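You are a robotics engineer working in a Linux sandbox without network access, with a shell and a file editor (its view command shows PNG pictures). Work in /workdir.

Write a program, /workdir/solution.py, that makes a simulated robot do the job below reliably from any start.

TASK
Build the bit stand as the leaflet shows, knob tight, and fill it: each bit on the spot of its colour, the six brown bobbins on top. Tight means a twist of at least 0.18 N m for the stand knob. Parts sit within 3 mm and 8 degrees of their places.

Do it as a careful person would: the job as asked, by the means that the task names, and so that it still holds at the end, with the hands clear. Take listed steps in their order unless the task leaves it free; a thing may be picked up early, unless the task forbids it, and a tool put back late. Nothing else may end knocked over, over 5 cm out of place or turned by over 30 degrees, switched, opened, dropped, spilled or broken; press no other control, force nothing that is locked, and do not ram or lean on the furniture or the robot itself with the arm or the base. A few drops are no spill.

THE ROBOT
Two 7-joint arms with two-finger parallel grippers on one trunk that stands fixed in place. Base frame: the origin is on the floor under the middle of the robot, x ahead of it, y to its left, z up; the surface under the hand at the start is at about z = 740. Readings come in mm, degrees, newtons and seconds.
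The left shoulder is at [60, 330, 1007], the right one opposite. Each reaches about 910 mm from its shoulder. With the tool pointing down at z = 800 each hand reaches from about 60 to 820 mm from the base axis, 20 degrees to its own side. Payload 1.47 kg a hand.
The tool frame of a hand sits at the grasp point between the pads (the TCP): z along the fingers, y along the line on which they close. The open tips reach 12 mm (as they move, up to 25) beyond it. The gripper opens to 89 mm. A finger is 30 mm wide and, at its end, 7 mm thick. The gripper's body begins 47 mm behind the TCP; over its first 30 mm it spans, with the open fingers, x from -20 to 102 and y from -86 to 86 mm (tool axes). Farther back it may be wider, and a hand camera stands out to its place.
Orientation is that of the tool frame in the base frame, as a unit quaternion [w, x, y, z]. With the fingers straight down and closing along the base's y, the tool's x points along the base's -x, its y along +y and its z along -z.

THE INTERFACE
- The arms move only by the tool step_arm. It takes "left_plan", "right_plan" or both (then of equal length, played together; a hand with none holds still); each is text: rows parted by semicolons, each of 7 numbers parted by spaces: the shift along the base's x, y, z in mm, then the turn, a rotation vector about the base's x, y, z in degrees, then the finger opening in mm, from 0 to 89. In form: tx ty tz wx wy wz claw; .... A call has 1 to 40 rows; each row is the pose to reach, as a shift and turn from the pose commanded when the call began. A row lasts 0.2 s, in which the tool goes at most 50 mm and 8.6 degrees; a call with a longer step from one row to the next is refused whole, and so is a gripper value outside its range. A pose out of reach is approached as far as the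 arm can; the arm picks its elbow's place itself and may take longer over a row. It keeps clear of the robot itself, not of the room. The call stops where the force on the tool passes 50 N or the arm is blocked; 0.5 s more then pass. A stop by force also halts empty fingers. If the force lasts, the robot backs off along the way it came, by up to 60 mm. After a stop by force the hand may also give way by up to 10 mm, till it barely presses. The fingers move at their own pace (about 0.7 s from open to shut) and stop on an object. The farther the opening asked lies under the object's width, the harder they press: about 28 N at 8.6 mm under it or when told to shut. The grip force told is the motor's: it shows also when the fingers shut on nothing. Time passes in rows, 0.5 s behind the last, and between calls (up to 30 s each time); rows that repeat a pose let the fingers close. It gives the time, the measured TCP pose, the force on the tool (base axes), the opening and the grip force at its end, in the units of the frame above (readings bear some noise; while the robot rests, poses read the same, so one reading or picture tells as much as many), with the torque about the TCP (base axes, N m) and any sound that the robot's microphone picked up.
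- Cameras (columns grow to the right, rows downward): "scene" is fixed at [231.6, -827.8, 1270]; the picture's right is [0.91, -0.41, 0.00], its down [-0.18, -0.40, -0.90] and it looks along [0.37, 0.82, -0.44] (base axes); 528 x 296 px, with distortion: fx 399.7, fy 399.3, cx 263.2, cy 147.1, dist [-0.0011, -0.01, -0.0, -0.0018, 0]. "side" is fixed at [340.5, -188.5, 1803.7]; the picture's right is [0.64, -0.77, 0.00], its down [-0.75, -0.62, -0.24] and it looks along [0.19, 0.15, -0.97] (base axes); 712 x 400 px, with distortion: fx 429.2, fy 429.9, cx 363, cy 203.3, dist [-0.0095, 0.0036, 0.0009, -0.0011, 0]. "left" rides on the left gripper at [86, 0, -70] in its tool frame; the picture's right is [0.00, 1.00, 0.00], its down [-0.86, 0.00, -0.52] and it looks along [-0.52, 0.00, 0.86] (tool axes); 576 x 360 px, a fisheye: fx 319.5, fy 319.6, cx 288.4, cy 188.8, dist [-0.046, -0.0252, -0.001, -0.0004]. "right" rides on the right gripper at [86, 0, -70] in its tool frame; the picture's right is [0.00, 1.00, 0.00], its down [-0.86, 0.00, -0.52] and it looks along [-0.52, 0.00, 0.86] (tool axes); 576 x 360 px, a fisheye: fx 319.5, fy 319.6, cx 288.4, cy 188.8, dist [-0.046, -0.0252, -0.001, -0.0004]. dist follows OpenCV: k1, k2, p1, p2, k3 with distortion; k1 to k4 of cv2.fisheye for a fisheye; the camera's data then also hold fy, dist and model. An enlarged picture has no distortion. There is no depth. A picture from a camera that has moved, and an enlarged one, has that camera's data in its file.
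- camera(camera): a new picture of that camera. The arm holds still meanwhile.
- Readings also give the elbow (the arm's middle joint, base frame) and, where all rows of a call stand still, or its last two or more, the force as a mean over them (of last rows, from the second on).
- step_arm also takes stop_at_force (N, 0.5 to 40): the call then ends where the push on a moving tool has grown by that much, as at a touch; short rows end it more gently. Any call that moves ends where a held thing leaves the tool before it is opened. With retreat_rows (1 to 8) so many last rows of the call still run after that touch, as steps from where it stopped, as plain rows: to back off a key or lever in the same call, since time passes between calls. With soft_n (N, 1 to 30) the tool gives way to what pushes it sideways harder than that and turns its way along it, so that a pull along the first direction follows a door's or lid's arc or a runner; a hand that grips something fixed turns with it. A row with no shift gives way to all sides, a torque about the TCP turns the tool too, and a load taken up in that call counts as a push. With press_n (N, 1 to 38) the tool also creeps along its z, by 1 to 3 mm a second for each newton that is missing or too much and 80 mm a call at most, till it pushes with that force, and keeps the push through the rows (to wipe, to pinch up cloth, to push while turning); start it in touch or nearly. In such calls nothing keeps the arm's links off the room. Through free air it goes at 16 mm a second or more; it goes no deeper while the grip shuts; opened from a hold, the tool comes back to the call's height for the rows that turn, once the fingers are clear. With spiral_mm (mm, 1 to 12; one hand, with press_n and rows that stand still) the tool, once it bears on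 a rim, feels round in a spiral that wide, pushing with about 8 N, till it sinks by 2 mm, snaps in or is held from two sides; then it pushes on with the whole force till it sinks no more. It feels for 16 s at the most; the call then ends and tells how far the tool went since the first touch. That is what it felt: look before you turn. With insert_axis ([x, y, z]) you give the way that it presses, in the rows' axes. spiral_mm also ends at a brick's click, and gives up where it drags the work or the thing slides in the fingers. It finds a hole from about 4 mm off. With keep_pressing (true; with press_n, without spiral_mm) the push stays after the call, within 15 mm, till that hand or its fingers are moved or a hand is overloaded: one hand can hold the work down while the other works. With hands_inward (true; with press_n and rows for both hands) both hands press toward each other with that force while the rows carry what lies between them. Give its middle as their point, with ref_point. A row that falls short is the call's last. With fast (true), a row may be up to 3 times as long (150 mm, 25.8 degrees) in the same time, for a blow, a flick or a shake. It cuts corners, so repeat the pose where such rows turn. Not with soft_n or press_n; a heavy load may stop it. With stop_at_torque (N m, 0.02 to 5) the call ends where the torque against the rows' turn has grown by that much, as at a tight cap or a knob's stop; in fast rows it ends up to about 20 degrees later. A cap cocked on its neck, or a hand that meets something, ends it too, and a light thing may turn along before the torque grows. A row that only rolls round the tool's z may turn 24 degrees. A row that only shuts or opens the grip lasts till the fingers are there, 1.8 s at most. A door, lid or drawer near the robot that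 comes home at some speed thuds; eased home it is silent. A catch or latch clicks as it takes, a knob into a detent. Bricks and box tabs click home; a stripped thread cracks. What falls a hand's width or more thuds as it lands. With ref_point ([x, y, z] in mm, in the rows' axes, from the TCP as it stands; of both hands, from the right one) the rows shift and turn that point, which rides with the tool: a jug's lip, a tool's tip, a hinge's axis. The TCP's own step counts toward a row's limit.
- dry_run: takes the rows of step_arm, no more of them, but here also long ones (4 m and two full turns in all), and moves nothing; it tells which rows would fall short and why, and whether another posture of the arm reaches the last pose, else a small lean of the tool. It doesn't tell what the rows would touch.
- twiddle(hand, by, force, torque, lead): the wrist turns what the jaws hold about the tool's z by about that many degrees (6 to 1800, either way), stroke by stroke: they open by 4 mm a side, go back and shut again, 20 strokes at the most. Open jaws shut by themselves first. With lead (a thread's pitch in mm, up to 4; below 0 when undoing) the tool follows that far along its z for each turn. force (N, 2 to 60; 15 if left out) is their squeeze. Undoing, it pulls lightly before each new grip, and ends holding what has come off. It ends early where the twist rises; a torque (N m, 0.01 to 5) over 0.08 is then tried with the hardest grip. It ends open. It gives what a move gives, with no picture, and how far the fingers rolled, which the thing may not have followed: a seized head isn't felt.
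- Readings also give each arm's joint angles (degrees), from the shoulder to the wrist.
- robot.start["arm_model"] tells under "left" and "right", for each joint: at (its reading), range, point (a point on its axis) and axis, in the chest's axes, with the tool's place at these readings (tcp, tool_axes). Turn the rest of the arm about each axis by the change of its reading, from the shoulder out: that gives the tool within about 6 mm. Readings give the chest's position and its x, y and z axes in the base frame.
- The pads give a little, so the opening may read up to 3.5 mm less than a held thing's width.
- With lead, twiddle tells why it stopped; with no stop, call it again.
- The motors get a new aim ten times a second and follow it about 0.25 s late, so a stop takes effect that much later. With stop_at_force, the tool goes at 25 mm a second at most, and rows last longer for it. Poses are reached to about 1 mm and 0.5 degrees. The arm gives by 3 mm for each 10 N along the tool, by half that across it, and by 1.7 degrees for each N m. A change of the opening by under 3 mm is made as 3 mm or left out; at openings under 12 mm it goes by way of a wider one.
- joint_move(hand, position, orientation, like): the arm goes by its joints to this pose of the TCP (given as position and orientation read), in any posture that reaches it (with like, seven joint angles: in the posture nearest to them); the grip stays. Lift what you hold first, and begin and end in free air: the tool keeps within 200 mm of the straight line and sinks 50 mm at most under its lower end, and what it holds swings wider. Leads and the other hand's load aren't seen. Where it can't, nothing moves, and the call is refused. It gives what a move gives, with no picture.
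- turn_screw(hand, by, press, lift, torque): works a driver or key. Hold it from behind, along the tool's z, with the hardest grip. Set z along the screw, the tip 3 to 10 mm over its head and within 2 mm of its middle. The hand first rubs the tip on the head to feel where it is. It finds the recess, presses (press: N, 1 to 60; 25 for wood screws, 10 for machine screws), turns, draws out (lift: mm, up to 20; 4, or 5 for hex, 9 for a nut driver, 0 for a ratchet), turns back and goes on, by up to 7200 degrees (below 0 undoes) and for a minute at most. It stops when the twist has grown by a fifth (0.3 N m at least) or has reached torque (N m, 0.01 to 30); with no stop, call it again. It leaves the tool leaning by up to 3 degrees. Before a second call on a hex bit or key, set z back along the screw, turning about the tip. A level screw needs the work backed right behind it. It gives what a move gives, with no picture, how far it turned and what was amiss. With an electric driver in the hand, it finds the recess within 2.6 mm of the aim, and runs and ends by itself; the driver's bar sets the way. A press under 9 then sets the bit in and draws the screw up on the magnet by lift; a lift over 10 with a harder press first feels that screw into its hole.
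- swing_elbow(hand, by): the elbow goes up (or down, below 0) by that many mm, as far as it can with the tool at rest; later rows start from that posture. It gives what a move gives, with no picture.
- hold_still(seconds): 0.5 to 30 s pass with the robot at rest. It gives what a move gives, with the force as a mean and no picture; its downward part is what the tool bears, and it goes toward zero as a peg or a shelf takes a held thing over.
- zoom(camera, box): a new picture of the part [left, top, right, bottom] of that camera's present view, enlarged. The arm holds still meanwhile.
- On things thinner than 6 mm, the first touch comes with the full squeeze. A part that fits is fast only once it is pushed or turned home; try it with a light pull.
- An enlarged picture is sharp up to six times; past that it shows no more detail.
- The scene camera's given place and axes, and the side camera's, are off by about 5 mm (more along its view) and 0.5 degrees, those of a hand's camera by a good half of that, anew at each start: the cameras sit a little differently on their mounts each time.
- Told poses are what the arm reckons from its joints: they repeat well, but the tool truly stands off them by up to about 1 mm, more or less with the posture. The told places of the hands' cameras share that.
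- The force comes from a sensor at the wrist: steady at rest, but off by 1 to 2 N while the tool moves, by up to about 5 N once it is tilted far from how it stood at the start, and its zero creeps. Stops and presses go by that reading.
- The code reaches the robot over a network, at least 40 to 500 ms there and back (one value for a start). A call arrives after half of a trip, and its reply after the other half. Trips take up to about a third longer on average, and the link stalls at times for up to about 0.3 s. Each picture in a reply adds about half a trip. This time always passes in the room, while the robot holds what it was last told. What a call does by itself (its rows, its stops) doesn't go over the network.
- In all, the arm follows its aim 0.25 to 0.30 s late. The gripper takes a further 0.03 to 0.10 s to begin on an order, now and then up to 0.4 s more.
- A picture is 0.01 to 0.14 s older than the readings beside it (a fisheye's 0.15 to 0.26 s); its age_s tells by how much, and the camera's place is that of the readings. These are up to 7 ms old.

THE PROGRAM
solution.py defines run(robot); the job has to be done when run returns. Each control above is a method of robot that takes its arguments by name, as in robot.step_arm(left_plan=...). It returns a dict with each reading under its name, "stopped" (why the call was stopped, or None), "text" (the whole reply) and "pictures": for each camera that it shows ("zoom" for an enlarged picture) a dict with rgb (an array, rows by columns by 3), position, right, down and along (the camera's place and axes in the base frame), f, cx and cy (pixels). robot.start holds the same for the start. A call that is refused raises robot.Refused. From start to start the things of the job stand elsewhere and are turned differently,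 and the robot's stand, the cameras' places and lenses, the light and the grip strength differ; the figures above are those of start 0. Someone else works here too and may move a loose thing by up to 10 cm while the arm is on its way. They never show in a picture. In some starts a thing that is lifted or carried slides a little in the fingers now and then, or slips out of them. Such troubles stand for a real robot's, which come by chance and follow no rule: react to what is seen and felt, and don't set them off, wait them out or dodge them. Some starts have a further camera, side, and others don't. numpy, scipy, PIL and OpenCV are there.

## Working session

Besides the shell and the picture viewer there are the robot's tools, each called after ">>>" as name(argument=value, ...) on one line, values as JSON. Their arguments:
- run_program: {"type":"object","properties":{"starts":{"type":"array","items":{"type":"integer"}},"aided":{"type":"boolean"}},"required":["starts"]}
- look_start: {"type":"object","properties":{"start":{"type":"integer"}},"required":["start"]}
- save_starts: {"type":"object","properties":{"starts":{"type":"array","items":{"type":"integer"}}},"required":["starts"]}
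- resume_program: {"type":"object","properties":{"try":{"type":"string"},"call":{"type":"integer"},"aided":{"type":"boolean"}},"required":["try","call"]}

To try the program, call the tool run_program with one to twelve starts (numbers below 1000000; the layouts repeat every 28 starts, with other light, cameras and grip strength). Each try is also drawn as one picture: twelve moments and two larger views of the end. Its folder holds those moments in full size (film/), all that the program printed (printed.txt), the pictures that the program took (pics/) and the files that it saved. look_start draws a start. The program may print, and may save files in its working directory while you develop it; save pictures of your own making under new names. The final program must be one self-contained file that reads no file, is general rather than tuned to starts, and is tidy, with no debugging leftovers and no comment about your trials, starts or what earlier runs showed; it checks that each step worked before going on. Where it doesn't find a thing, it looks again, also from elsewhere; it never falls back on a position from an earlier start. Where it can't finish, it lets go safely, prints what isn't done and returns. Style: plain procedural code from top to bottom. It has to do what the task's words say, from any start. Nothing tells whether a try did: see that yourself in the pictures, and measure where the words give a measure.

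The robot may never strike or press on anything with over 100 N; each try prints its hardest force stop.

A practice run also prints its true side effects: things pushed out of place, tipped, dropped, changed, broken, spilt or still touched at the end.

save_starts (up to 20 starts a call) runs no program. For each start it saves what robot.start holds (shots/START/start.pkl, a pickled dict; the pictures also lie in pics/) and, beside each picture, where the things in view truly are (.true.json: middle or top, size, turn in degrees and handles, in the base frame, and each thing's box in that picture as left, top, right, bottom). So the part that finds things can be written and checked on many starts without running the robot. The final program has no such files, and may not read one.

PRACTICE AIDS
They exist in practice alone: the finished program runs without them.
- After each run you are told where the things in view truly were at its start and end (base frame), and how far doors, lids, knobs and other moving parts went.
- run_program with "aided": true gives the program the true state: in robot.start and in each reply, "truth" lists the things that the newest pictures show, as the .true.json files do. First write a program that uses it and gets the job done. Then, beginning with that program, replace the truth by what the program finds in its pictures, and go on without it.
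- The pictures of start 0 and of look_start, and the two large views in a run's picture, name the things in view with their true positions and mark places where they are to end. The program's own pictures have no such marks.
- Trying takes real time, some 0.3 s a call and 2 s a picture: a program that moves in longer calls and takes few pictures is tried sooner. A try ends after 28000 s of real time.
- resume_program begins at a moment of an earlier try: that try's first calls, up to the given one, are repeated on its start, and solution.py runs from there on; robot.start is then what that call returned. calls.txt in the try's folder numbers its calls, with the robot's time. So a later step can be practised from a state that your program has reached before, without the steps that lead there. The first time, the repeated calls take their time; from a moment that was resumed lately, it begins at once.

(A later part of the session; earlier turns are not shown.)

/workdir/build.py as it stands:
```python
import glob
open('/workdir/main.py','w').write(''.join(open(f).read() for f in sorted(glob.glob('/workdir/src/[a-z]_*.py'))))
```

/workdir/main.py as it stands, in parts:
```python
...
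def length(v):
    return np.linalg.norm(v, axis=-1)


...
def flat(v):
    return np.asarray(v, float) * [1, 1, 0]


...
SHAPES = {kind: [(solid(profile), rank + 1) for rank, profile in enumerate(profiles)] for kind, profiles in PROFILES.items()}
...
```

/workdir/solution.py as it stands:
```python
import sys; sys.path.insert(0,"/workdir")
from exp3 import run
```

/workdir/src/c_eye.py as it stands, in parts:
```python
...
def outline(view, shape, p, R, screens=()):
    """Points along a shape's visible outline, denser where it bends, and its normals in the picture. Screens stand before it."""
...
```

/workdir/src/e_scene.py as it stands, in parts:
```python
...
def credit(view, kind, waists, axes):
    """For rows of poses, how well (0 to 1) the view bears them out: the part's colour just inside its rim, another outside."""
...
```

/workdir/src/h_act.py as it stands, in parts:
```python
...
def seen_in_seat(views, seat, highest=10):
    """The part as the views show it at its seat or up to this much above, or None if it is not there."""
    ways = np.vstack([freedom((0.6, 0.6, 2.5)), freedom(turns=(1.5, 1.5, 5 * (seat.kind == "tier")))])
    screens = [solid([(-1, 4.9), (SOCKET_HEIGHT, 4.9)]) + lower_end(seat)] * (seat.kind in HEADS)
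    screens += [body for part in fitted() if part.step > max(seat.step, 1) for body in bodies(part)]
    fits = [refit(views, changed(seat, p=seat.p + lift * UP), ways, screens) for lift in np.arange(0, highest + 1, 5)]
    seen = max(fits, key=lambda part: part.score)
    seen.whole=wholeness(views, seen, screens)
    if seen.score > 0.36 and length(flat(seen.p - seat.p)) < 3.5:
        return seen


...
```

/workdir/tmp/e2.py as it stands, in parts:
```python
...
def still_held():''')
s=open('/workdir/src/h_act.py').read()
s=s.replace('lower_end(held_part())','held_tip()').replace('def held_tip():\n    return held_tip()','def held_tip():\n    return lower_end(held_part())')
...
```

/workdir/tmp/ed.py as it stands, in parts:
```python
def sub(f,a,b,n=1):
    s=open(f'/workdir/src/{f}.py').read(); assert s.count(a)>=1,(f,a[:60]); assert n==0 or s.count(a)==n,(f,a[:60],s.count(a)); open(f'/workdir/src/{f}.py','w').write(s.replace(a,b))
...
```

```bash
cd /workdir && cat src/e_scene.py src/f_survey.py
```

```text
# ---------------------------------------------------------------- finding the mat, the racks, the leaflet and the base

CELL = 1.5  # of the map of the table
MAP = grid(310 + CELL * np.arange(400), -600 + CELL * np.arange(800), [0])[:, :, 0]
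OVERHEAD = Record(eye=1e4 * UP, axes=np.diag([1.0, -1, -1]), f=1e4, centre=np.array([500, 500]), clear=np.ones((1000, 1000)))


def chroma(colour):
    return colour[..., [0, 2]] - colour[..., [1]]


def tint(view, colour):
    return chroma(colour) - rig.wood[view.hand]


def colours_at(views, points):
    """The tints seen at these points, from all views that show them."""
    return np.vstack([tint(view, sample(view.image, project(view, points[None])))[0, inside(view, project(view, points))]
                      for view in views])


def edge_field(image, blur):
    """Per pixel, the direction across the edge there as a complex number of twice its angle, of size 0 to 1."""
    slope = (cv2.Sobel(image, -1, 1, 0) + 1j * cv2.Sobel(image, -1, 0, 1)) / 8
    field = np.sum(slope ** 2, -1) / (np.sum(np.abs(slope) ** 2, -1) + 0.025 ** 2)
    return cv2.GaussianBlur(np.dstack([field.real, field.imag]).astype(np.float32), (0, 0), blur)


def table_map(views, z, measure):
    """The mean over the views of a measure of their pictures, laid flat on the map at this height."""
    total, count = 0, 1e-6
    for view in views:
        pixels = project(view, MAP + z * UP)
        shown = inside(view, pixels, 8)[..., None]
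        total, count = total + shown * measure(view, sample(cv2.blur(view.image, (3, 3)), pixels)), count + shown
    return total / count


def match_flat(views, shape, z, angles, allowed=True):
    """The place and turn at which the shape, seen from above at this height, lies best on edges."""
    field = np.fft.fft2(table_map(views, z, lambda view, image: edge_field(image, 1.2)) @ [1, 1j])
    points, normals = outline(OVERHEAD, shape, np.zeros(3), np.eye(3))
    across = normals @ [1j, -1]
    best = (-1, None, None)
    for angle in angles:
        cells = np.rint(points @ spin(angle).T / CELL).astype(int)
        pattern = np.zeros(field.shape, np.complex64)
        np.add.at(pattern, (cells[:, 0], cells[:, 1]), (across * np.exp(-1j * np.radians(angle))) ** 2 / len(points))
        score = np.fft.ifft2(field * np.fft.fft2(pattern).conj()).real * allowed
        if score.max() > best[0]:
            best = (score.max(), MAP[np.unravel_index(score.argmax(), score.shape)] + z * UP, spin(angle))
    return best[1:]


def showing(views, points):
    return [view for view in views if inside(view, project(view, np.atleast_2d(points))).any()]


def showing_whole(views, point, radius):
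    return [view for view in views if inside(view, project(view, point + ring(radius, 0, count=12))).all()]


def find_base(views, z, leeway):
    """Finds the base by its rim and spots, with its top near this height; their colours tell how it is turned."""
    p, R = match_flat(views, BASE_SHAPE[:10] + [(ring(BASE_RADIUS, -1, count=90), 0)], z, range(0, 36, 2))
    views = showing(views, p + BASE_SOCKETS)
    p, R, _ = fit(views, BASE_SHAPE, p, R, freedom((2, 2, leeway), (0, 0, 1.5)))
    seen = {i: colours_at(views, p + R @ foot + ring(11, 0)) for i, foot in enumerate(BASE_SOCKETS) if views}
    seen = {i: np.median(tints, 0) for i, tints in seen.items() if len(tints) > 8}
    if len(seen) < 6:
        raise Setback("the base is not in sight")
    R = R @ spin(36 * np.argmin([sum(length(seen[i] - TINTS[SPOTS[i - k]]) for i in seen) for k in range(10)]))
    screens = [body for job in world.jobs if job.done for body in bodies(out_of(p, R, job))]
    p, R, score = fit(views, BASE_SHAPE, p, R, freedom((0.5, 0.5, 0), (0, 0, 0.5)), screens, scales=(1, 0.3))
    if score < 0.35:
        raise Setback("the base is not in sight")
    world.base = Record(p=p, R=R)


def find_slab(views, size, posts, z, angles):
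    shape = [(slab(size, 0), 0)]
    p, R = match_flat(views, shape, z, angles)
    p, R, _ = fit(views, shape + sockets_shape(posts), p, R, freedom((1.5, 1.5, 0), (0, 0, angles[1] - angles[0])))
    return Record(p=p, R=R, size=size, posts=posts)


def find_leaflet(views):
    """The leaflet's foot is where the table beyond the mat turns paper white."""
    paper = table_map(views, world.table, lambda view, image: 1.0 * (tint(view, image) @ [-1, 1] > 0.17)[..., None])[..., 0] > 0.5
    beyond = (MAP - world.mat.p) @ world.mat.R[:, 0] > MAT_SIZE[0] / 2 + 4
    patch = cv2.morphologyEx((paper & beyond).astype(np.uint8), cv2.MORPH_OPEN, np.ones((3, 5)))
    columns = np.flatnonzero(patch.sum(0) > 4)
    foot = MAP[patch.argmax(0)[columns], columns]
    world.leaflet = None
    if len(foot) > 100:
        foot = foot[np.abs(foot[:, 0] - np.median(foot[:, 0])) < 15]
        windows = np.abs(foot[:, 1] - MAP[0, :, 1:2]) < LEAFLET_SIZE[1] / 2
        middle = MAP[0, windows.sum(1) == windows.sum(1).max(), 1].mean()
        along = np.median(foot[len(foot) // 2:] - foot[:(len(foot) + 1) // 2], 0)
        p, R = np.array([np.median(foot[:, 0]), middle, world.table]), spin(azimuth(along) - 90) @ turn([0, LEAFLET_LEAN - 90, 0])
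        p, R, _ = fit(views, [(slab(LEAFLET_SIZE, 0) + [LEAFLET_SIZE[0] / 2, 0, 0], 0)], p, R, freedom((2, 6, 0), (0, 0, 0.5)))
        world.leaflet = Record(p=p, R=R)


def find_furnishings(views):
    mat_top = world.base.p[2] - BASE_THICKNESS
    world.table = mat_top - MAT_THICKNESS
    world.mat = find_slab(views, MAT_SIZE, np.empty((0, 3)), mat_top, np.arange(-10, 10.1, 0.5))
    near = azimuth(world.mat.R[:, 0]) + np.arange(-12, 12.1, 1.5)
    world.racks = [find_slab(views, size, posts, mat_top + RACK_THICKNESS, near) for size, posts in RACKS]
    find_leaflet(views)


def ground(points):
    """The height of the table, mat, rack or base under each point."""
    height = np.full(np.shape(points)[:-1], world.table)
    for top in [world.mat] + world.racks:
        height = np.where((np.abs((points - top.p) @ top.R[:, :2]) < np.array(top.size) / 2).all(-1), top.p[2], height)
    return np.where(length(flat(points - world.base.p)) < BASE_RADIUS, world.base.p[2], height)


def behind_leaflet(points):
    if world.leaflet is None:
        return np.zeros(np.shape(points)[:-1], bool)
    local = (flat(points) - flat(world.leaflet.p)) @ world.leaflet.R
    return (local[..., 0] > 5) & (np.abs(local[..., 1]) < LEAFLET_SIZE[1] / 2 + 40)


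# ---------------------------------------------------------------- finding the loose parts

AXES = np.vstack([UP * np.cos(np.radians(tilt)) + ring(np.sin(np.radians(tilt)), 0, count=count) for tilt, count in
                  ((0, 1), (15, 12), (35, 24), (55, 45), (76, 72), (90, 72), (110, 72), (130, 45), (155, 18), (180, 1))])


def depth_below(kind, axis):
    """How far the part reaches below its waist when its axis points this way."""
    z, radius = np.vstack(PROFILES[kind]).T
    rise = np.asarray(axis)[..., 2:]
    return np.max(radius * np.sqrt(np.maximum(1 - rise ** 2, 0)) - z * rise, -1)


def girth(kind):
    return 2 * PROFILES[kind][-1][:, 1].max()


def along_ray(view, pixel, z):
    ray = np.append((pixel - view.centre) / view.f, 1) @ view.axes
    return view.eye + np.multiply.outer((z - view.eye[2]) / ray[2], ray)


def bodies(part):
    return [placed(part, points) for points, _ in SHAPES[part.kind]]


def likeness(view, kind, colours):
    """How well (0 to 1) colours of this view suit a kind of part."""
    spread = 0.15 if kind in SEATS else 0.08 + 0.1 * length(np.subtract(TINTS[kind], TINTS["grey"]))
    darkest, lightest = SHADES.get(kind, (-1.2, 0.7))
    light = colours.mean(-1) - view.level
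    return np.exp(-0.5 * (length(tint(view, colours) - TINTS[kind]) / spread) ** 4) * (light > darkest) * (light < lightest)


def sheen(middle, one_side, other_side):
    """How much (0 to 1) the middle looks like a steel shank between its sides."""
    brighter = np.maximum(middle[..., 2] - np.maximum(one_side[..., 2], other_side[..., 2]), 0)
    unlike = np.sqrt(np.maximum(np.sum((middle - one_side) * (middle - other_side), -1), 0))
    return np.maximum(brighter / (brighter + 0.08), 0.6 * unlike / (unlike + 0.15))


def peaks(values, size, least):
    rows, columns = np.nonzero((values == cv2.dilate(values, np.ones((size, size)))) & (values > least))
    return np.c_[columns, rows]


def hints(view):
    """Kinds and pixels of possible parts: patches of their colour, and the ends of bright thin lines."""
    scale = length(along_ray(view, view.centre, world.table + 15) - view.eye) / view.f
    small = cv2.resize(view.image, None, fx=scale, fy=scale, interpolation=cv2.INTER_AREA)
    likes = {kind: likeness(view, kind, small).astype(np.float32) for kind in TINTS}
    found = []
    for kind, like in likes.items():
        core = 8 if kind in SEATS else 3
        like = cv2.morphologyEx(like, cv2.MORPH_CLOSE, np.ones((1, 1) if kind == "grey" else (8, 8)))
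        patch = cv2.GaussianBlur(like, (0, 0), core) - cv2.GaussianBlur(like, (0, 0), 3 * core + 3)
        found += [(kind, pixel) for pixel in peaks(patch, 11, 0.4)]
    ways = heading(np.arange(0, 180, 6))[:, :2]
    lines = []
    for x, y in ways:
        sides = [cv2.warpAffine(small, np.array([[1, 0, k * y], [0, 1, -k * x]]), small.shape[1::-1], borderMode=cv2.BORDER_REPLICATE) for k in (-3, 3)]
        stroke = cv2.line(np.zeros((27, 27), np.float32), (round(13 - 12 * x), round(13 - 12 * y)), (round(13 + 12 * x), round(13 + 12 * y)), 1)
        lines.append(cv2.filter2D(sheen(small, *sides), -1, stroke / stroke.sum()))
    lines = np.array(lines)
    for column, row in peaks(lines.max(0), 13, 0.45):
        for side in (-1, 1):
            path = [column, row] + side * np.outer(np.arange(17, 25), ways[lines[:, row, column].argmax()])
            shares = {kind: sample(likes[kind], path[None]).mean() for kind in HEADS}
            found += [(kind, path.mean(0)) for kind, share in shares.items() if share > 0.5]
    return [(kind, (pixel + 0.5) / scale - 0.5) for kind, pixel in found]


def shank_sheen(view, kind, waists, axes):
    """For rows of poses of a bit, the mean sheen along its shank; a neutral 0.3 where that is out of sight."""
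    heights = np.r_[-8, -4, np.linspace(3, HEADS[kind][0][0] - 2, 10)] - WAIST[kind]
    line = waists[:, None] + heights[:, None] * axes[:, None]
    across = np.cross(axes, unit(view.eye - waists))
    pixels = [project(view, line + k * unit(across)[:, None]) for k in (0, -3, 3)]
    facing = np.sum(axes * unit(view.eye - waists), 1, keepdims=True)
    bare = (heights[-1] + 2 - heights) * length(across)[:, None] > facing * girth(kind) / 2
    marks = np.where(bare & inside(view, pixels[0]), sheen(*(sample(view.image, row) for row in pixels)), 0.3)
    return marks[:, 2:].mean(1) * (1 - 0.7 * marks[:, :2].min(1) ** 2)


def credit(view, kind, waists, axes):
    """For rows of poses, how well (0 to 1) the view bears them out: the part's colour just inside its rim, another outside."""
    z, radius = np.vstack(PROFILES[kind][kind in HEADS:]).T
    sight = frame(waists - view.eye)
    around = (sight @ ring(1, 0, count=16).T).transpose(0, 2, 1)
    rise = np.sum(around * axes[:, None], -1, keepdims=True)
    k = np.argmax(z * rise + radius * np.sqrt(np.maximum(1 - rise ** 2, 0)), -1)[..., None]
    rim = z[k] * axes[:, None] + radius[k] * unit(around - rise * axes[:, None])
    rim, around = (np.hstack([v, (v + np.roll(v, 1, 1)) / 2]) for v in (rim, around))
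    pixels = [project(view, waists[:, None] + rim + step * around) for step in (-1.6, 1.6)]
    within, without = (sample(view.image, row) for row in pixels)
    contrast = length(within - without)
    marks = (0.15 + 0.85 * likeness(view, kind, within)) * contrast / (contrast + 0.15) * (1 - 0.5 * likeness(view, kind, without) * (kind != "grey"))
    head = np.where(inside(view, pixels[1]), marks, 0.25).mean(1)
    return np.sqrt(head * (0.15 + 0.85 * shank_sheen(view, kind, waists, axes))) if kind in HEADS else head


def best_poses(views, kind, pixel):
    """Tries the ways in which a part near this pixel of the first view could rest; the likeliest one (of a knob: either way round)."""
    floor = ground(along_ray(views[0], pixel, world.table + 15))
    slant = np.abs(AXES[:, 2])
    odds = np.where((slant < (0.22 if kind in SEATS else 0.4)) | (slant == 1), 1, 0.8)
    waists, axes = along_ray(views[0], pixel, floor + depth_below(kind, AXES)) + 4 * flat(AXES) * (kind == "knob"), AXES
    for final in (False, True):
        score = np.mean([credit(view, kind, waists, axes) for view in views], 0) * odds
        if not final:
            chosen = np.r_[np.argsort(-score)[:10], 0, -1]
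            shifts = np.vstack([0 * UP, ring(0.09 * girth(kind), 0, count=8), ring(0.2 * girth(kind), 0, count=14)])
            waists, axes, odds = (waists[chosen, None] + shifts).reshape(-1, 3), *(np.repeat(v[chosen], len(shifts), 0) for v in (axes, odds))
    best = [np.argmax(score * (side * axes @ axes[score.argmax()] > 0)) for side in ((1, -1) if kind == "knob" else (1,))]
    return [Record(kind=kind, p=waists[i], R=frame(axes[i]), score=score[i]) for i in best]


def across_sight(view, part, shift, tilt, depth=0):
    """A part's freedom to shift across the line of sight, to tilt, and to shift along that line."""
    return np.vstack([freedom((shift, shift, depth), axes=frame(part.p - view.eye)),
                      freedom(turns=(tilt, tilt, tilt * (part.kind == "tier")), axes=part.R)])


def refit(views, part, ways, screens=(), shape=None):
    """The part's pose from these views, near the given one."""
    facing = unit(np.mean([view.eye for view in views], 0) - part.p) @ part.R[:, 2]
    faces = [(height, radius) for side, height, radius in FACES.get(part.kind, []) if side * facing > 0.4]
    rings = [(ring(radius, height - WAIST[part.kind]), 4 + i) for i, (height, radius) in enumerate(faces)]
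    p, R, score = fit(views, (shape or SHAPES[part.kind]) + rings, part.p, part.R, ways, screens)
    return Record(kind=part.kind, p=p, R=R, score=score)


def same_place(one, another):
    """Whether two guesses claim the same head or the same shank."""
    middles = [placed(part, PROFILES[part.kind][0][:, 0].mean() * UP) for part in (one, another)]
    reach = 0.35 * (girth(one.kind) + girth(another.kind))
    return length(flat(one.p - another.p)) < reach or (
        length(flat(middles[0] - middles[1])) < 14 and abs(np.cross(one.R[:, 2], another.R[:, 2])[2]) < 0.15
        and abs(np.cross(one.R[:, 2], middles[0] - middles[1])[2]) < 3 and one.R[:, 2] @ another.R[:, 2] < 0)


def find_tier(views):
    """The tier is found by the rim of its disc, anywhere off the base."""
    z = world.table + 18
    p, _ = match_flat(views, [(ring(45, 0, count=90), 0)], z, [0], length(flat(MAP - world.base.p)) > 110)
    views = showing(views, p)
    views = [view for view in views if view.hand == views[0].hand]
    if not views:
        return []
    guesses = [Record(kind="tier", p=p + (WAIST["tier"] - 11) * UP, R=spin(angle)) for angle in range(0, 60, 12)]
    tier = max((refit(views, guess, across_sight(views[0], guess, 4, 5, 3)) for guess in guesses), key=lambda guess: guess.score)
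    tier = refit(views, tier, across_sight(views[0], tier, 3, 4, 2))
    return [changed(tier, score=tier.score + 0.15)]


def wholeness(views, part, screens=()):
    """How well (0 to 1) the part's outline lies on edges all the way round."""
    traces = [(view, *outline(view, SHAPES[part.kind], part.p, part.R, screens)) for view in views]
    clarity = np.concatenate([edge_profiles(*trace, 1).max(1) for trace in traces if len(trace[1])] or [[0]])
    return np.exp(np.log(clarity + 0.05).mean())


def certainty(views, part):
    """How sure (0 to 1) a fitted guess is. A grey head has the mat's colour, so it takes an unbroken outline to tell one."""
    looks = np.mean([credit(view, part.kind, part.p[None], part.R[None, :, 2]) for view in views])
    return min(wholeness(views, part), looks + 0.1) + 0.03 if part.kind == "grey" else np.sqrt(part.score * looks)


def detect(views, kinds):
    """The parts of these kinds that the views show, the surest first."""
    guesses = []
    for view in views:
        for kind, pixel in hints(view):
            point = along_ray(view, pixel, world.table + 15)
            if kind in kinds and inside(view, pixel, 8) and not behind_leaflet(point):
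                seeing = [view] + [v for v in showing_whole(views, point, 18) if v is not view and v.hand == view.hand]
                guesses += [(guess, seeing) for guess in best_poses(seeing, kind, pixel)]
    parts = find_tier(views) if "tier" in kinds and views else []
    for guess, seeing in sorted(guesses, key=lambda entry: -entry[0].score):
        if guess.score > 0.3 and not any(same_place(part, guess) and part.score > 0.65 and part.kind in HEADS for part in parts):
            part = refit(seeing, guess, across_sight(seeing[0], guess, 1.5, 6, 4 * (len(seeing) > 1)))
            parts.append(changed(part, score=certainty(seeing, part)))
    parts.sort(key=lambda part: -part.score)
    return [part for i, part in enumerate(parts) if part.score > 0.45 and not any(same_place(part, surer) for surer in parts[:i])]


# ---------------------------------------------------------------- looking around

SURVEY = [(x, y) for xs, y in (((510, 730), -350), ((730, 510), -120), ((510, 730), 110), ((730, 510), 340)) for x in xs]
OUTSKIRTS = [(400, -500), (620, -540), (380, -260), (380, -40), (380, 200), (400, 440), (620, 520)]


def peer(hand, target, span, aside=0.0, back=0.0):
    """A picture of the target from above, or from as near to that as the arm gets."""
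    outward = unit(flat(target - shoulder(hand)))
    eye = at_height(target, 1085) + aside * np.cross(UP, outward) - back * outward
    choices = sorted(grid([0, 50, -50, 100, -100, 160, 230], [0, 60, -60, 120, -120]).reshape(-1, 2), key=length)
    p, R = map(np.array, zip(*[camera_pose(eye - retreat * outward, target, spin(roll) @ outward) for retreat, roll in choices]))
    p[:, 2] = np.maximum(p[:, 2], CRUISE)
    for i in np.flatnonzero(postures(hand, p, R)[1] > 12)[:1]:
        travel(hand, p[i], R[i])
        return look(hand, target, span)
    raise Setback("a place is out of sight")


def hand_for_view(point):
    """The hand that holds something; else the one on the side of this point, opened wide."""
    if rig.grip:
        return rig.grip.hand
    return open_wide("left" if point[1] > -10 else "right")


def open_wide(hand):
    if rig.claw[hand] < 80:
        rise(hand)
        set_claw(hand, 89)
    return hand


def overview(places, shift=(0, 0)):
    views = []
    for place in places:
        target = at_height(np.r_[np.add(place, shift), 0], TABLE + 10)
        try:
            views.append(peer(hand_for_view(target), target, 285))
        except Setback as setback:
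            print("skipping a view:", setback)
    return views


def stereo(target, span):
    hand = hand_for_view(target)
    return [peer(hand, target, span, aside + world.chance.normal(0, 25 * world.doubt), 25) for aside in (-70, 70)]


def calibrate_on_fingers(hand):
    """Finds how the camera sits from its pictures of the fingers; gives (view, points on the fingers, their pixels)."""
    peer(hand, np.array([520, 0.7 * shoulder(hand)[1], TABLE]), 100)
    marks = []
    for width in (24, 60):
        set_claw(hand, width)
        view = look(hand, placed(Record(p=pose(hand)[0], R=pose(hand)[1]), 8 * UP), width + 45)
        view.clear[:] = 1
        shape, p, R = finger_shape(opening(hand)), view.tcp, view.tool
        if not marks:
            p, R, _ = fit([view], shape, p, R, freedom((4, 4, 4), axes=R))
        p, R, score = fit([view], shape, p, R, freedom((1, 1, 1), (0.4, 0.4, 0.4), R))
        if score < 0.25:
            raise Setback(f"the {hand} camera does not show its fingers")
        points = grid([-15, 15], [-width / 2, width / 2], [-10, 22]).reshape(-1, 3)
        marks.append((view, view.tcp + points @ view.tool.T, project(view, p + points @ R.T)))
        if len(marks) == 1:
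            rig.offset[hand] = np.r_[(view.eye - p) @ R - CAMERA_AT, turn_between(CAMERA_AXES, R.T @ view.axes.T)]
    return marks


def calibrate_on_base(hand, finger_marks):
    """Refines how the camera sits with pictures of the base at three rolls of the wrist, and learns the wood's colour."""
    base, marks = world.base, []
    R = frame(0.4 * unit(flat(base.p - shoulder(hand))) - UP, UP)
    open_wide(hand)
    for roll in (0, 110, -110):
        travel(hand, base.p - 225 * R[:, 2], R @ spin(roll))
        view = look(hand, base.p, 180)
        seen, turned, score = fit([view], BASE_SHAPE, base.p, base.R, freedom((2.5, 2.5, 2.5), (0.3, 0.3, 0.7)))
        if score < 0.4:
            raise Setback("the base is not where it was")
        marks.append((view, project(view, seen + BASE_SOCKETS @ turned.T)))

    def misses(x):
        sockets = base.p + x[6:9] + BASE_SOCKETS @ (base.R @ spin(x[9])).T
        return np.concatenate([(project(mounted(view, x[:6]), sockets) - pixels).ravel() for view, pixels in marks]
                              + [0.5 * (project(mounted(view, x[:6]), points) - pixels).ravel() for view, points, pixels in finger_marks])
    solution = least_squares(misses, np.r_[rig.offset[hand], np.zeros(4)])
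    if np.sqrt(np.mean(solution.fun ** 2)) > 1.5:
        raise Setback(f"the {hand} camera's pictures do not agree")
    rig.offset[hand] = solution.x[:6]
    rig.wood[hand] = rig.wood[hand] + np.median(colours_at([mounted(view) for view, _ in marks], base.p + ring(35, 0)), 0)
    return base.p[2] + solution.x[8]


def get_bearings():
    """Calibrates both hand cameras and maps the table."""
    finger_marks = {hand: calibrate_on_fingers(hand) for hand in HANDS}
    views = overview(SURVEY, world.chance.normal(0, 40 * world.doubt, 2))
    find_base(views, TABLE + MAT_THICKNESS + BASE_THICKNESS, 3)
    top = np.mean([calibrate_on_base(hand, finger_marks[hand]) for hand in reversed(HANDS)])
    views = [mounted(view) for view in views]
    find_base(views, top, 0.3)
    find_furnishings(views)
    take_stock(views)


def job_of(kind):
    return next(job for job in world.jobs if job.kind == kind)


def seat_of(job):
    """The job's part as it is to sit on the stand, with its pose in the frame of the robot."""
    return out_of(world.base.p, world.base.R, job)


def fitted():
    return [seat_of(job) for job in world.jobs if job.done]


def turn_tier(R):
    """Notes how the tier is turned on the base; the bobbins' seats turn with it."""
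    change = spin(wrap(azimuth(R[:, 0]) - azimuth(seat_of(job_of("tier")).R[:, 0]), 60))
    for job in world.jobs:
        if job.kind in ("tier", "brown"):
            job.p, job.R = change @ job.p, change @ job.R


def find_stand():
    """Finds the base anew around its last place, or else anywhere on the table."""
    top = world.base.p[2]
    try:
        views = stereo(world.base.p, 320)
        find_base(views, top, 0)
    except Setback:
        views = overview(SURVEY, world.chance.normal(0, 30, 2))
        find_base(views, top, 0)
    if job_of("tier").done:
        above_it = [body for part in fitted() if part.step > job_of("tier").step for body in bodies(part)]
        tier = refit(views, seat_of(job_of("tier")), freedom((0.5, 0.5, 0.5), (0, 0, 10)), above_it)
        if tier.score > 0.45:
            turn_tier(tier.R)
    world.stand_known = True


def take_stock(views):
    """Replaces what was known of the loose parts in these views by what they show; trusts a guess less where it has failed before."""
    wanted, spots = {job.kind for job in world.jobs if not job.done}, placed(world.base, BASE_SOCKETS + 5 * UP)
    seen = [part for part in detect(views, wanted) if length(part.p - spots).min() > 9
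            and not any(same_place(part, done) for done in fitted() if done.kind == part.kind)]
    for part in seen:
        z, radius = np.vstack(PROFILES[part.kind]).T
        core = placed(part, np.outer(z, UP))
        gap = np.min(core[:, 2] - radius * length(flat(part.R[:, 2])) - ground(core))
        part.p = part.p - UP * gap * (-7 < gap < 2.5)
        part.trust = part.score - 0.04 * sum(kind == part.kind and length(flat(part.p - p)) < 10 for kind, p in world.misses)
    unseen = [part for part in world.parts if not showing_whole(views, part.p, 25) and not any(same_place(part, new) for new in seen)]
    world.parts = sorted(seen + unseen, key=lambda part: -part.trust)
    return sorted(seen, key=lambda part: -part.trust)


def loose_parts():
    """The surest guesses, as many of each kind as are neither fitted nor held."""
    left = [job.kind for job in world.jobs if not job.done]
    counts = {kind: left.count(kind) - bool(rig.grip and rig.grip.kind == kind) for kind in left}
    return [part for kind, count in counts.items() for part in [part for part in world.parts if part.kind == kind][:count]]


def forget(part):
    world.parts = [known for known in world.parts if known is not part]


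def locate(kind):
    """Finds a loose part of this kind and measures its pose; searches ever wider if it is not where it was."""
    searches, tries = [(SURVEY, 40), (OUTSKIRTS, 20)], 0
    while True:
        guess = next((part for part in loose_parts() if part.kind == kind and (part.trust > 0.55 or len(searches) < 2)), None)
        if guess and tries < 4 and (world.last_seen is None or length(flat(guess.p - world.last_seen)) < 50):
            world.last_seen, tries = None, tries + 1
            for part in take_stock(stereo(guess.p - 10 * flat(guess.R[:, 2]), 150)):
                if part.kind == kind and part.score > 0.55 and length(flat(part.p - guess.p)) < 40:
                    return part
            forget(guess)
            world.misses.append((kind, guess.p))
            if guess.trust > 0.58:
                world.last_seen = guess.p
        elif world.last_seen is not None:
            around, world.last_seen = world.last_seen, None
            take_stock(stereo(at_height(around, world.table), 290))
        elif searches:
            (places, scatter), tries = searches.pop(0), 0
            take_stock(overview(places, world.chance.normal(0, scatter, 2)))
        else:
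            raise Setback(f"no loose {kind} part is in sight")
```

```bash
cd /workdir && cat src/i_job.py src/a_head.py src/d_models.py
```

```text
# ---------------------------------------------------------------- the job

def list_jobs():
    """The leaflet's parts with their steps, each with its pose in the base's own frame."""
    jobs = [Record(kind=colour, name=colour + " bit", step=i // 5, p=BASE_SOCKETS[SPOTS.index(colour)] + SOCKET_FLOOR * UP)
            for i, colour in enumerate(LOWER_BITS)]
    jobs += [Record(kind=kind, name=kind, step=2 + i, p=height * UP) for i, (kind, height) in enumerate(SEATS.items())]
    jobs += [Record(kind="brown", name="brown bobbin", step=5, p=foot + (SEATS["tier"] + SOCKET_FLOOR) * UP) for foot in TIER_SOCKETS]
    return [changed(job, p=job.p + WAIST[job.kind] * UP, R=np.eye(3), tried=False, tight=False, done=False, rounds=0, setbacks=0)
            for job in jobs]


def make_room(part):
    """Frees a hemmed-in part: lays a loose neighbour aside, or else shoves the part itself."""
    own = placed(part, np.vstack(SKINS[part.kind]))[::5]
    gaps = [(length(placed(near, np.vstack(SKINS[near.kind]))[::5, None] - own).min(), near) for near in loose_parts() if near is not part]
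    stroke = plan_shove(part)
    for gap, near in sorted(gaps, key=lambda entry: entry[0]):
        grasp = gap < (15 if stroke else 60) and plan_shifting(near, resting_places(near, HANDS))
        if grasp:
            seen = hover_over(near, *grasp)
            forget(near)
            pick(seen, *grasp[:2])
            put_down(HANDS)
            world.last_seen = None
            return
    if not stroke:
        raise Setback(f"the {part.kind} part is hemmed in")
    shove(part, *stroke)


def work_on(job):
    """One round of a job: its part is fitted, or driven home, or laid out so that it can be gripped for fitting."""
    part = inspect(job) if job.tried else None
    if accept(job, part, seat_of(job)):
        return
    job.tried = bool(part)
    part = part or locate(job.kind)
    for _ in range(3):
        hands, fitting = plan_fitting(part, job)
        if job.tried and not fitting:
            raise Setback(f"the {job.name} cannot be gripped in its place")
        grasp = fitting or plan_shifting(part, resting_places(part, hands))
        if not grasp:
            return make_room(part)
        world.last_seen = part.p
        world.misses.append((part.kind, part.p))
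        seen = hover_over(part, *grasp)
        as_planned = length(seen.p - part.p) < 3.5 and abs(seen.R[:, 2] @ part.R[:, 2]) > np.cos(np.radians(8))
        part.p, part.R = seen.p, seen.R
        if as_planned:
            break
    if job.tried:
        return press_home(job, part, *grasp[:2])
    pick(part, *grasp[:2])
    forget(part)
    world.misses.pop()
    if fitting:
        fit_part(job)
    else:
        put_down(hands)


def attempt(action, *arguments, times=3):
    """Repeats an action till it works, each time a little differently; tells whether it did."""
    for _ in range(times):
        try:
            action(*arguments)
            return True
        except Setback as setback:
            print(setback)
            world.doubt = min(world.doubt + 0.5, 1.5)
    return False


def do_step(jobs):
    """Does the jobs of one step; one that keeps failing waits for the others. Tells whether all got done."""
    last = None
    while True:
        waiting = [job for job in jobs if not job.done and job.rounds < 14]
        if not waiting:
            return all(job.done for job in jobs)
        job = min(waiting, key=lambda job: (job.setbacks // 3, -seat_of(job).p[0] * (job.kind == "brown")))
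        if job is not last:
            world.last_seen, last = None, job
        job.rounds += 1
        world.doubt = min(0.3 * job.setbacks, 1.5)
        try:
            if not world.stand_known:
                find_stand()
            work_on(job)
        except Setback as setback:
            print(f"{job.name}: {setback}")
            job.setbacks += 1
            world.stand_known &= not isinstance(setback, Surprise)
            attempt(let_go)


def run(robot):
    connect(robot)
    world.jobs, world.parts, world.misses, world.snags = list_jobs(), [], [], []
    world.doubt, world.chance, world.stand_known = 0.0, np.random.default_rng(0), True
    if attempt(get_bearings, times=5):
        for step in sorted({job.step for job in world.jobs}):
            if not do_step([job for job in world.jobs if job.step == step]):
                break
    for hand in HANDS:
        attempt(park, hand)
    for job in world.jobs:
        if not job.done:
            print("not done:", job.name)
"""Builds the bit stand and fills it. Lengths are in mm, angles in degrees, poses are (position, rotation matrix)."""
from types import SimpleNamespace as Record

import cv2
import numpy as np
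from scipy.optimize import least_squares
from scipy.spatial.transform import Rotation

cv2.setNumThreads(1)

HANDS = ("left", "right")
UP = np.array([0.0, 0.0, 1.0])
TABLE = 740.0
CRUISE = 975.0  # height of the TCP for long moves
WRIST = 247.0  # its distance from the middle of the wrist

rig = Record()  # the robot, its latest readings and its calibration
world = Record()  # what is known about the things on the table


class Setback(Exception):
    """A step did not work out; its caller looks again and repeats it."""


class Surprise(Setback):
    """The stand, or something else in the hand's way, is not where it was thought to be."""


# ---------------------------------------------------------------- geometry

def length(v):
    return np.linalg.norm(v, axis=-1)


def unit(v):
    v = np.asarray(v, float)
    return v / np.maximum(length(v), 1e-9)[..., None]


def turn(vector):
    return Rotation.from_rotvec(np.array(vector, float), degrees=True).as_matrix()


def turn_between(old, new):
    return Rotation.from_matrix(new @ np.swapaxes(old, -1, -2)).as_rotvec(degrees=True)


def spin(angle):
    return turn(np.multiply.outer(angle, UP))


def heading(angle):
    return spin(angle)[..., 0]


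def azimuth(v):
    return np.degrees(np.arctan2(v[..., 1], v[..., 0]))


def wrap(angle, period=360.0):
    return (angle + period / 2) % period - period / 2


def flat(v):
    return np.asarray(v, float) * [1, 1, 0]


def at_height(point, z):
    return flat(point) + z * UP


def frame(z, x=(1, 0.12, 0.05)):
    """The rotation with this z axis whose x axis is nearest to x."""
    z = unit(z)
    x = unit(x - z * np.sum(z * x, -1, keepdims=True))
    return np.stack([x, np.cross(z, x), z], -1)


def ring(radius, z, centre=(0, 0), count=32):
    return radius * heading(np.arange(count) * 360 / count) + [centre[0], centre[1], z]


def solid(profile, centre=(0, 0), count=32):
    """Points on a convex turned body; the profile lists (height, radius)."""
    return np.vstack([ring(radius, z, centre, count) for z, radius in profile])


def changed(record, **fields):
    return Record(**{**vars(record), **fields})


def placed(thing, points):
    """Points of a thing's own frame in the frame that its pose is given in."""
    return points @ thing.R.T + thing.p


def within(p, R, thing):
    """The thing with its pose given in the frame (p, R)."""
    return changed(thing, p=(thing.p - p) @ R, R=R.T @ thing.R)


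def out_of(p, R, thing):
    return changed(thing, p=p + R @ thing.p, R=R @ thing.R)


def grid(*axes):
    return np.stack(np.meshgrid(*axes, indexing="ij"), -1)


# ---------------------------------------------------------------- shapes of the parts and of the hand
# Every part is a turned body. Its frame sits on its axis at its waist, with z upward as assembled.

SHANK = 1.45  # radius
HEADS = {  # (height above the shank's tip, radius)
    "grey": [(32, 11), (39, 11), (41, 3)],
    "green": [(30, 5.4), (42, 9.7)],
    "blue": [(36.1 + 7.9 * np.sin(a), 7.9 * np.cos(a)) for a in np.radians(np.arange(-75, 91, 15))],
    "orange": [(28, 6.5), (38, 6.5), (41.5, 5.9), (44.5, 4.5), (48, 1.3)],
    "pink": [(30, 8), (42, 8), (42.7, 3)],
    "purple": [(32, 9.5), (34, 11), (39, 11), (41, 9.5)],
    "red": [(31, 10.1), (42, 10.1)],
    "yellow": [(33, 11.1), (41, 11.1)],
    "black": [(27.1, 6), (42.3, 6), (47.1, 2.8)],
    "white": [(28, 7), (36, 7), (48, 1.4)],
    "brown": [(29.1, 6.5), (42, 6.5)],
}
LOWER_BITS = ("grey", "green", "blue", "orange", "pink", "purple", "red", "yellow", "black", "white")  # the leaflet's order
SPOTS = ("white", "black", "yellow", "red", "purple", "pink", "orange", "blue", "green", "grey")  # anticlockwise from above
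BASE_RADIUS, BASE_THICKNESS, ROD_HEIGHT, THREAD_PITCH = 90.0, 21.3, 98.5, 1.5
SOCKET_HEIGHT, SOCKET_FLOOR = 12.3, -0.5  # above the wood
MAT_THICKNESS, RACK_THICKNESS = 9.0, 4.0
BASE_SOCKETS = ring(66, 0, count=10)
TIER_SOCKETS = ring(34.3, 11, count=6)
SEATS = {"spacer": 0.0, "tier": 30.3, "knob": 87.7}  # heights above the base's top

SHANK_PROFILE = [(0, 0.65), (0.4, 1.15), (1.2, SHANK)]
PROFILES = {colour: [SHANK_PROFILE + [(head[0][0], SHANK)], head] for colour, head in HEADS.items()}
PROFILES["spacer"] = [[(0, 14.5), (0.5, 15), (29.5, 15), (30, 14.5)]]
PROFILES["tier"] = [[(0, 45), (11, 45)], [(11, 10.9), (57.7, 10.9)]]
PROFILES["knob"] = [[(0, 11.2), (18.3, 11.2)], [(18.3, 15.1), (28, 15.1), (33.5, 9)]]
FACES = {  # circles on the end faces: (the way they face, height, radius)
    "spacer": [(1, 30, 14.5), (1, 30, 5.2), (-1, 0, 14.5), (-1, 0, 5.2)],
    "tier": [(1, 57.7, 10.9), (1, 57.7, 5)],
    "knob": [(1, 33.5, 9), (-1, 0, 11.2), (-1, 0, 4.2)],
}
WAIST = {"grey": 35.5, "green": 40.5, "blue": 36.1, "orange": 34, "pink": 36, "purple": 36.5, "red": 36.5, "yellow": 37,
         "black": 34.7, "white": 32.5, "brown": 35.5, "spacer": 15, "tier": 46, "knob": 23}  # height at which a part is gripped
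PROFILES = {kind: [np.array(profile) - [WAIST[kind], 0] for profile in profiles] for kind, profiles in PROFILES.items()}
SHADES = {"grey": (-0.6, 0.25), "white": (0.25, 2), "black": (-3, -0.55), "brown": (-1.2, 0.5), "spacer": (-3, 0.1), "knob": (-3, 0.1)}
TINTS = {"grey": (-0.17, 0.24), "green": (-0.6, -0.12), "blue": (-0.51, 0.62), "orange": (0.36, -0.37), "pink": (0.26, 0.33),
         "purple": (0.17, 0.76), "red": (0.7, 0.1), "yellow": (0.01, -0.79), "black": (-0.17, 0.26), "white": (-0.15, 0.19),
         "brown": (0.22, -0.09), "spacer": (0.16, 0.03), "knob": (0.16, 0.03)}  # log red and blue over green, against the base's wood


def socket_shape(foot):
    top = foot[2] + SOCKET_HEIGHT
    return [(solid([(foot[2], 4.9), (top - 0.5, 4.9), (top, 4.4)], foot, 20), 2), (ring(3.05, top, foot, 20), 3)]


def sockets_shape(feet):
    return [part for foot in feet for part in socket_shape(foot)]


def slab(size, z):
    return grid([-size[0] / 2, size[0] / 2], [-size[1] / 2, size[1] / 2], [z]).reshape(-1, 3)


SHAPES = {kind: [(solid(profile), rank + 1) for rank, profile in enumerate(profiles)] for kind, profiles in PROFILES.items()}
SHAPES["tier"] += sockets_shape(TIER_SOCKETS - WAIST["tier"] * UP)
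BASE_SHAPE = [(ring(14.4, 0, foot), 0) for foot in BASE_SOCKETS] + sockets_shape(BASE_SOCKETS)
ROD_SHAPE = [(solid([(0, 4), (ROD_HEIGHT - 1, 4), (ROD_HEIGHT, 3)]), 3)]
MAT_SIZE, LEAFLET_SIZE, LEAFLET_LEAN = (310, 761), (297, 420), 20
RACKS = [((88, 204), grid([-26.8, 26.8], np.arange(-2, 3) * 42.3, [0]).reshape(-1, 3)),  # size, posts
         ((82, 115), grid([-24.7, 24.7], np.arange(-1, 2) * 42.4, [0]).reshape(-1, 3))]


def finger_drop(width):
    """How much less far the fingers reach at this opening than when nearly shut."""
    return 54.9 - np.sqrt(55 ** 2 - (width / 2 - 9) ** 2)


def finger_shape(width):
    shape = []
    for half, inner, outer, back, front, corner in ((15, 0, 2, -13.5, 23.5, 3), (16, 2, 7, -15.5, 25, 4)):
        arc = corner * heading(np.arange(0, 91, 22.5))[:, :2]
        quarter = arc + [half - corner, (front - back) / 2 - corner]
        rim = np.vstack([quarter * signs for signs in ((1, 1), (1, -1), (-1, 1), (-1, -1))])
        rim[:, 1] += (front + back) / 2 - finger_drop(width)
        for side in (-1, 1):
            faces = [np.insert(rim, 1, side * (width / 2 + y), 1) for y in (inner, outer)]
            shape.append((np.vstack(faces), 2 if inner == 0 else 1))
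    return shape
```

```bash
cd /workdir && cat tmp/ed.py && cat > tmp/e50.py <<'EOF'
from ed import *
sub('h_act.py','''    seen.whole=wholeness(views, seen, screens)
    if seen.score > 0.36 and length(flat(seen.p - seat.p)) < 3.5:
        return seen
''','''    borne_out = seen.score > 0.53 or (seen.score > 0.44 and (seat.kind == "tier" or mean_credit(views, seen) > 0.38))
    return seen if borne_out and length(flat(seen.p - seat.p)) < 3.5 else None
''')
sub('e_scene.py','''def wholeness(views, part, screens=()):
    """How well (0 to 1) the part's outline lies on edges all the way round."""
    traces = [(view, *outline(view, SHAPES[part.kind], part.p, part.R, screens)) for view in views]
''','''def mean_credit(views, part):
    return np.mean([credit(view, part.kind, part.p[None], part.R[None, :, 2]) for view in views])


def wholeness(views, part):
    """How well (0 to 1) the part's outline lies on edges all the way round."""
    traces = [(view, *outline(view, SHAPES[part.kind], part.p, part.R)) for view in views]
''')
sub('e_scene.py','''    looks = np.mean([credit(view, part.kind, part.p[None], part.R[None, :, 2]) for view in views])
''','''    looks = mean_credit(views, part)
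''')
EOF
cd tmp && python e50.py && cd .. && python build.py && echo '{"real":5200,"setbacks":16}' > opt.json && printf 'import sys; sys.path.insert(0,"/workdir")\nfrom trial import run\n' > solution.py && python -c "import trial" && grep -n "def outline" -A3 src/c_eye.py
```

```text
def sub(f,a,b,n=1):
    s=open(f'/workdir/src/{f}.py').read(); assert s.count(a)>=1,(f,a[:60]); assert n==0 or s.count(a)==n,(f,a[:60],s.count(a)); open(f'/workdir/src/{f}.py','w').write(s.replace(a,b))
def cut(f,name,new):
    "replace a top-level def"
    import re
    s=open(f'/workdir/src/{f}.py').read(); m=re.search(r'^def '+name+r'\(.*?(?=^\S|\Z)',s,re.S|re.M); assert m,name
    body=m[0]; tail=body[len(body.rstrip('\n')):]
    open(f'/workdir/src/{f}.py','w').write(s[:m.start()]+((new.strip('\n')+tail) if new else '')+s[m.end():])Traceback (most recent call last):
  File "/workdir/tmp/e50.py", line 2, in <module>
    sub('h_act.py','''    seen.whole=wholeness(views, seen, screens)
    ~~~^^^^^^^^^^^^^^^^^^^^^^^^^^^^^^^^^^^^^^^^^^^^^^^^^^^^^^^^^^^^^
        if seen.score > 0.36 and length(flat(seen.p - seat.p)) < 3.5:
        ^^^^^^^^^^^^^^^^^^^^^^^^^^^^^^^^^^^^^^^^^^^^^^^^^^^^^^^^^^^^^
    ...<2 lines>...
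        return seen if borne_out and length(flat(seen.p - seat.p)) < 3.5 else None
        ^^^^^^^^^^^^^^^^^^^^^^^^^^^^^^^^^^^^^^^^^^^^^^^^^^^^^^^^^^^^^^^^^^^^^^^^^^
    ''')
    ^^^^
  File "/workdir/tmp/ed.py", line 2, in sub
    s=open(f'/workdir/src/{f}.py').read(); assert s.count(a)>=1,(f,a[:60]); assert n==0 or s.count(a)==n,(f,a[:60],s.count(a)); open(f'/workdir/src/{f}.py','w').write(s.replace(a,b))
      ~~~~^^^^^^^^^^^^^^^^^^^^^^^^
FileNotFoundError: [Errno 2] No such file or directory: '/workdir/src/h_act.py.py'
```

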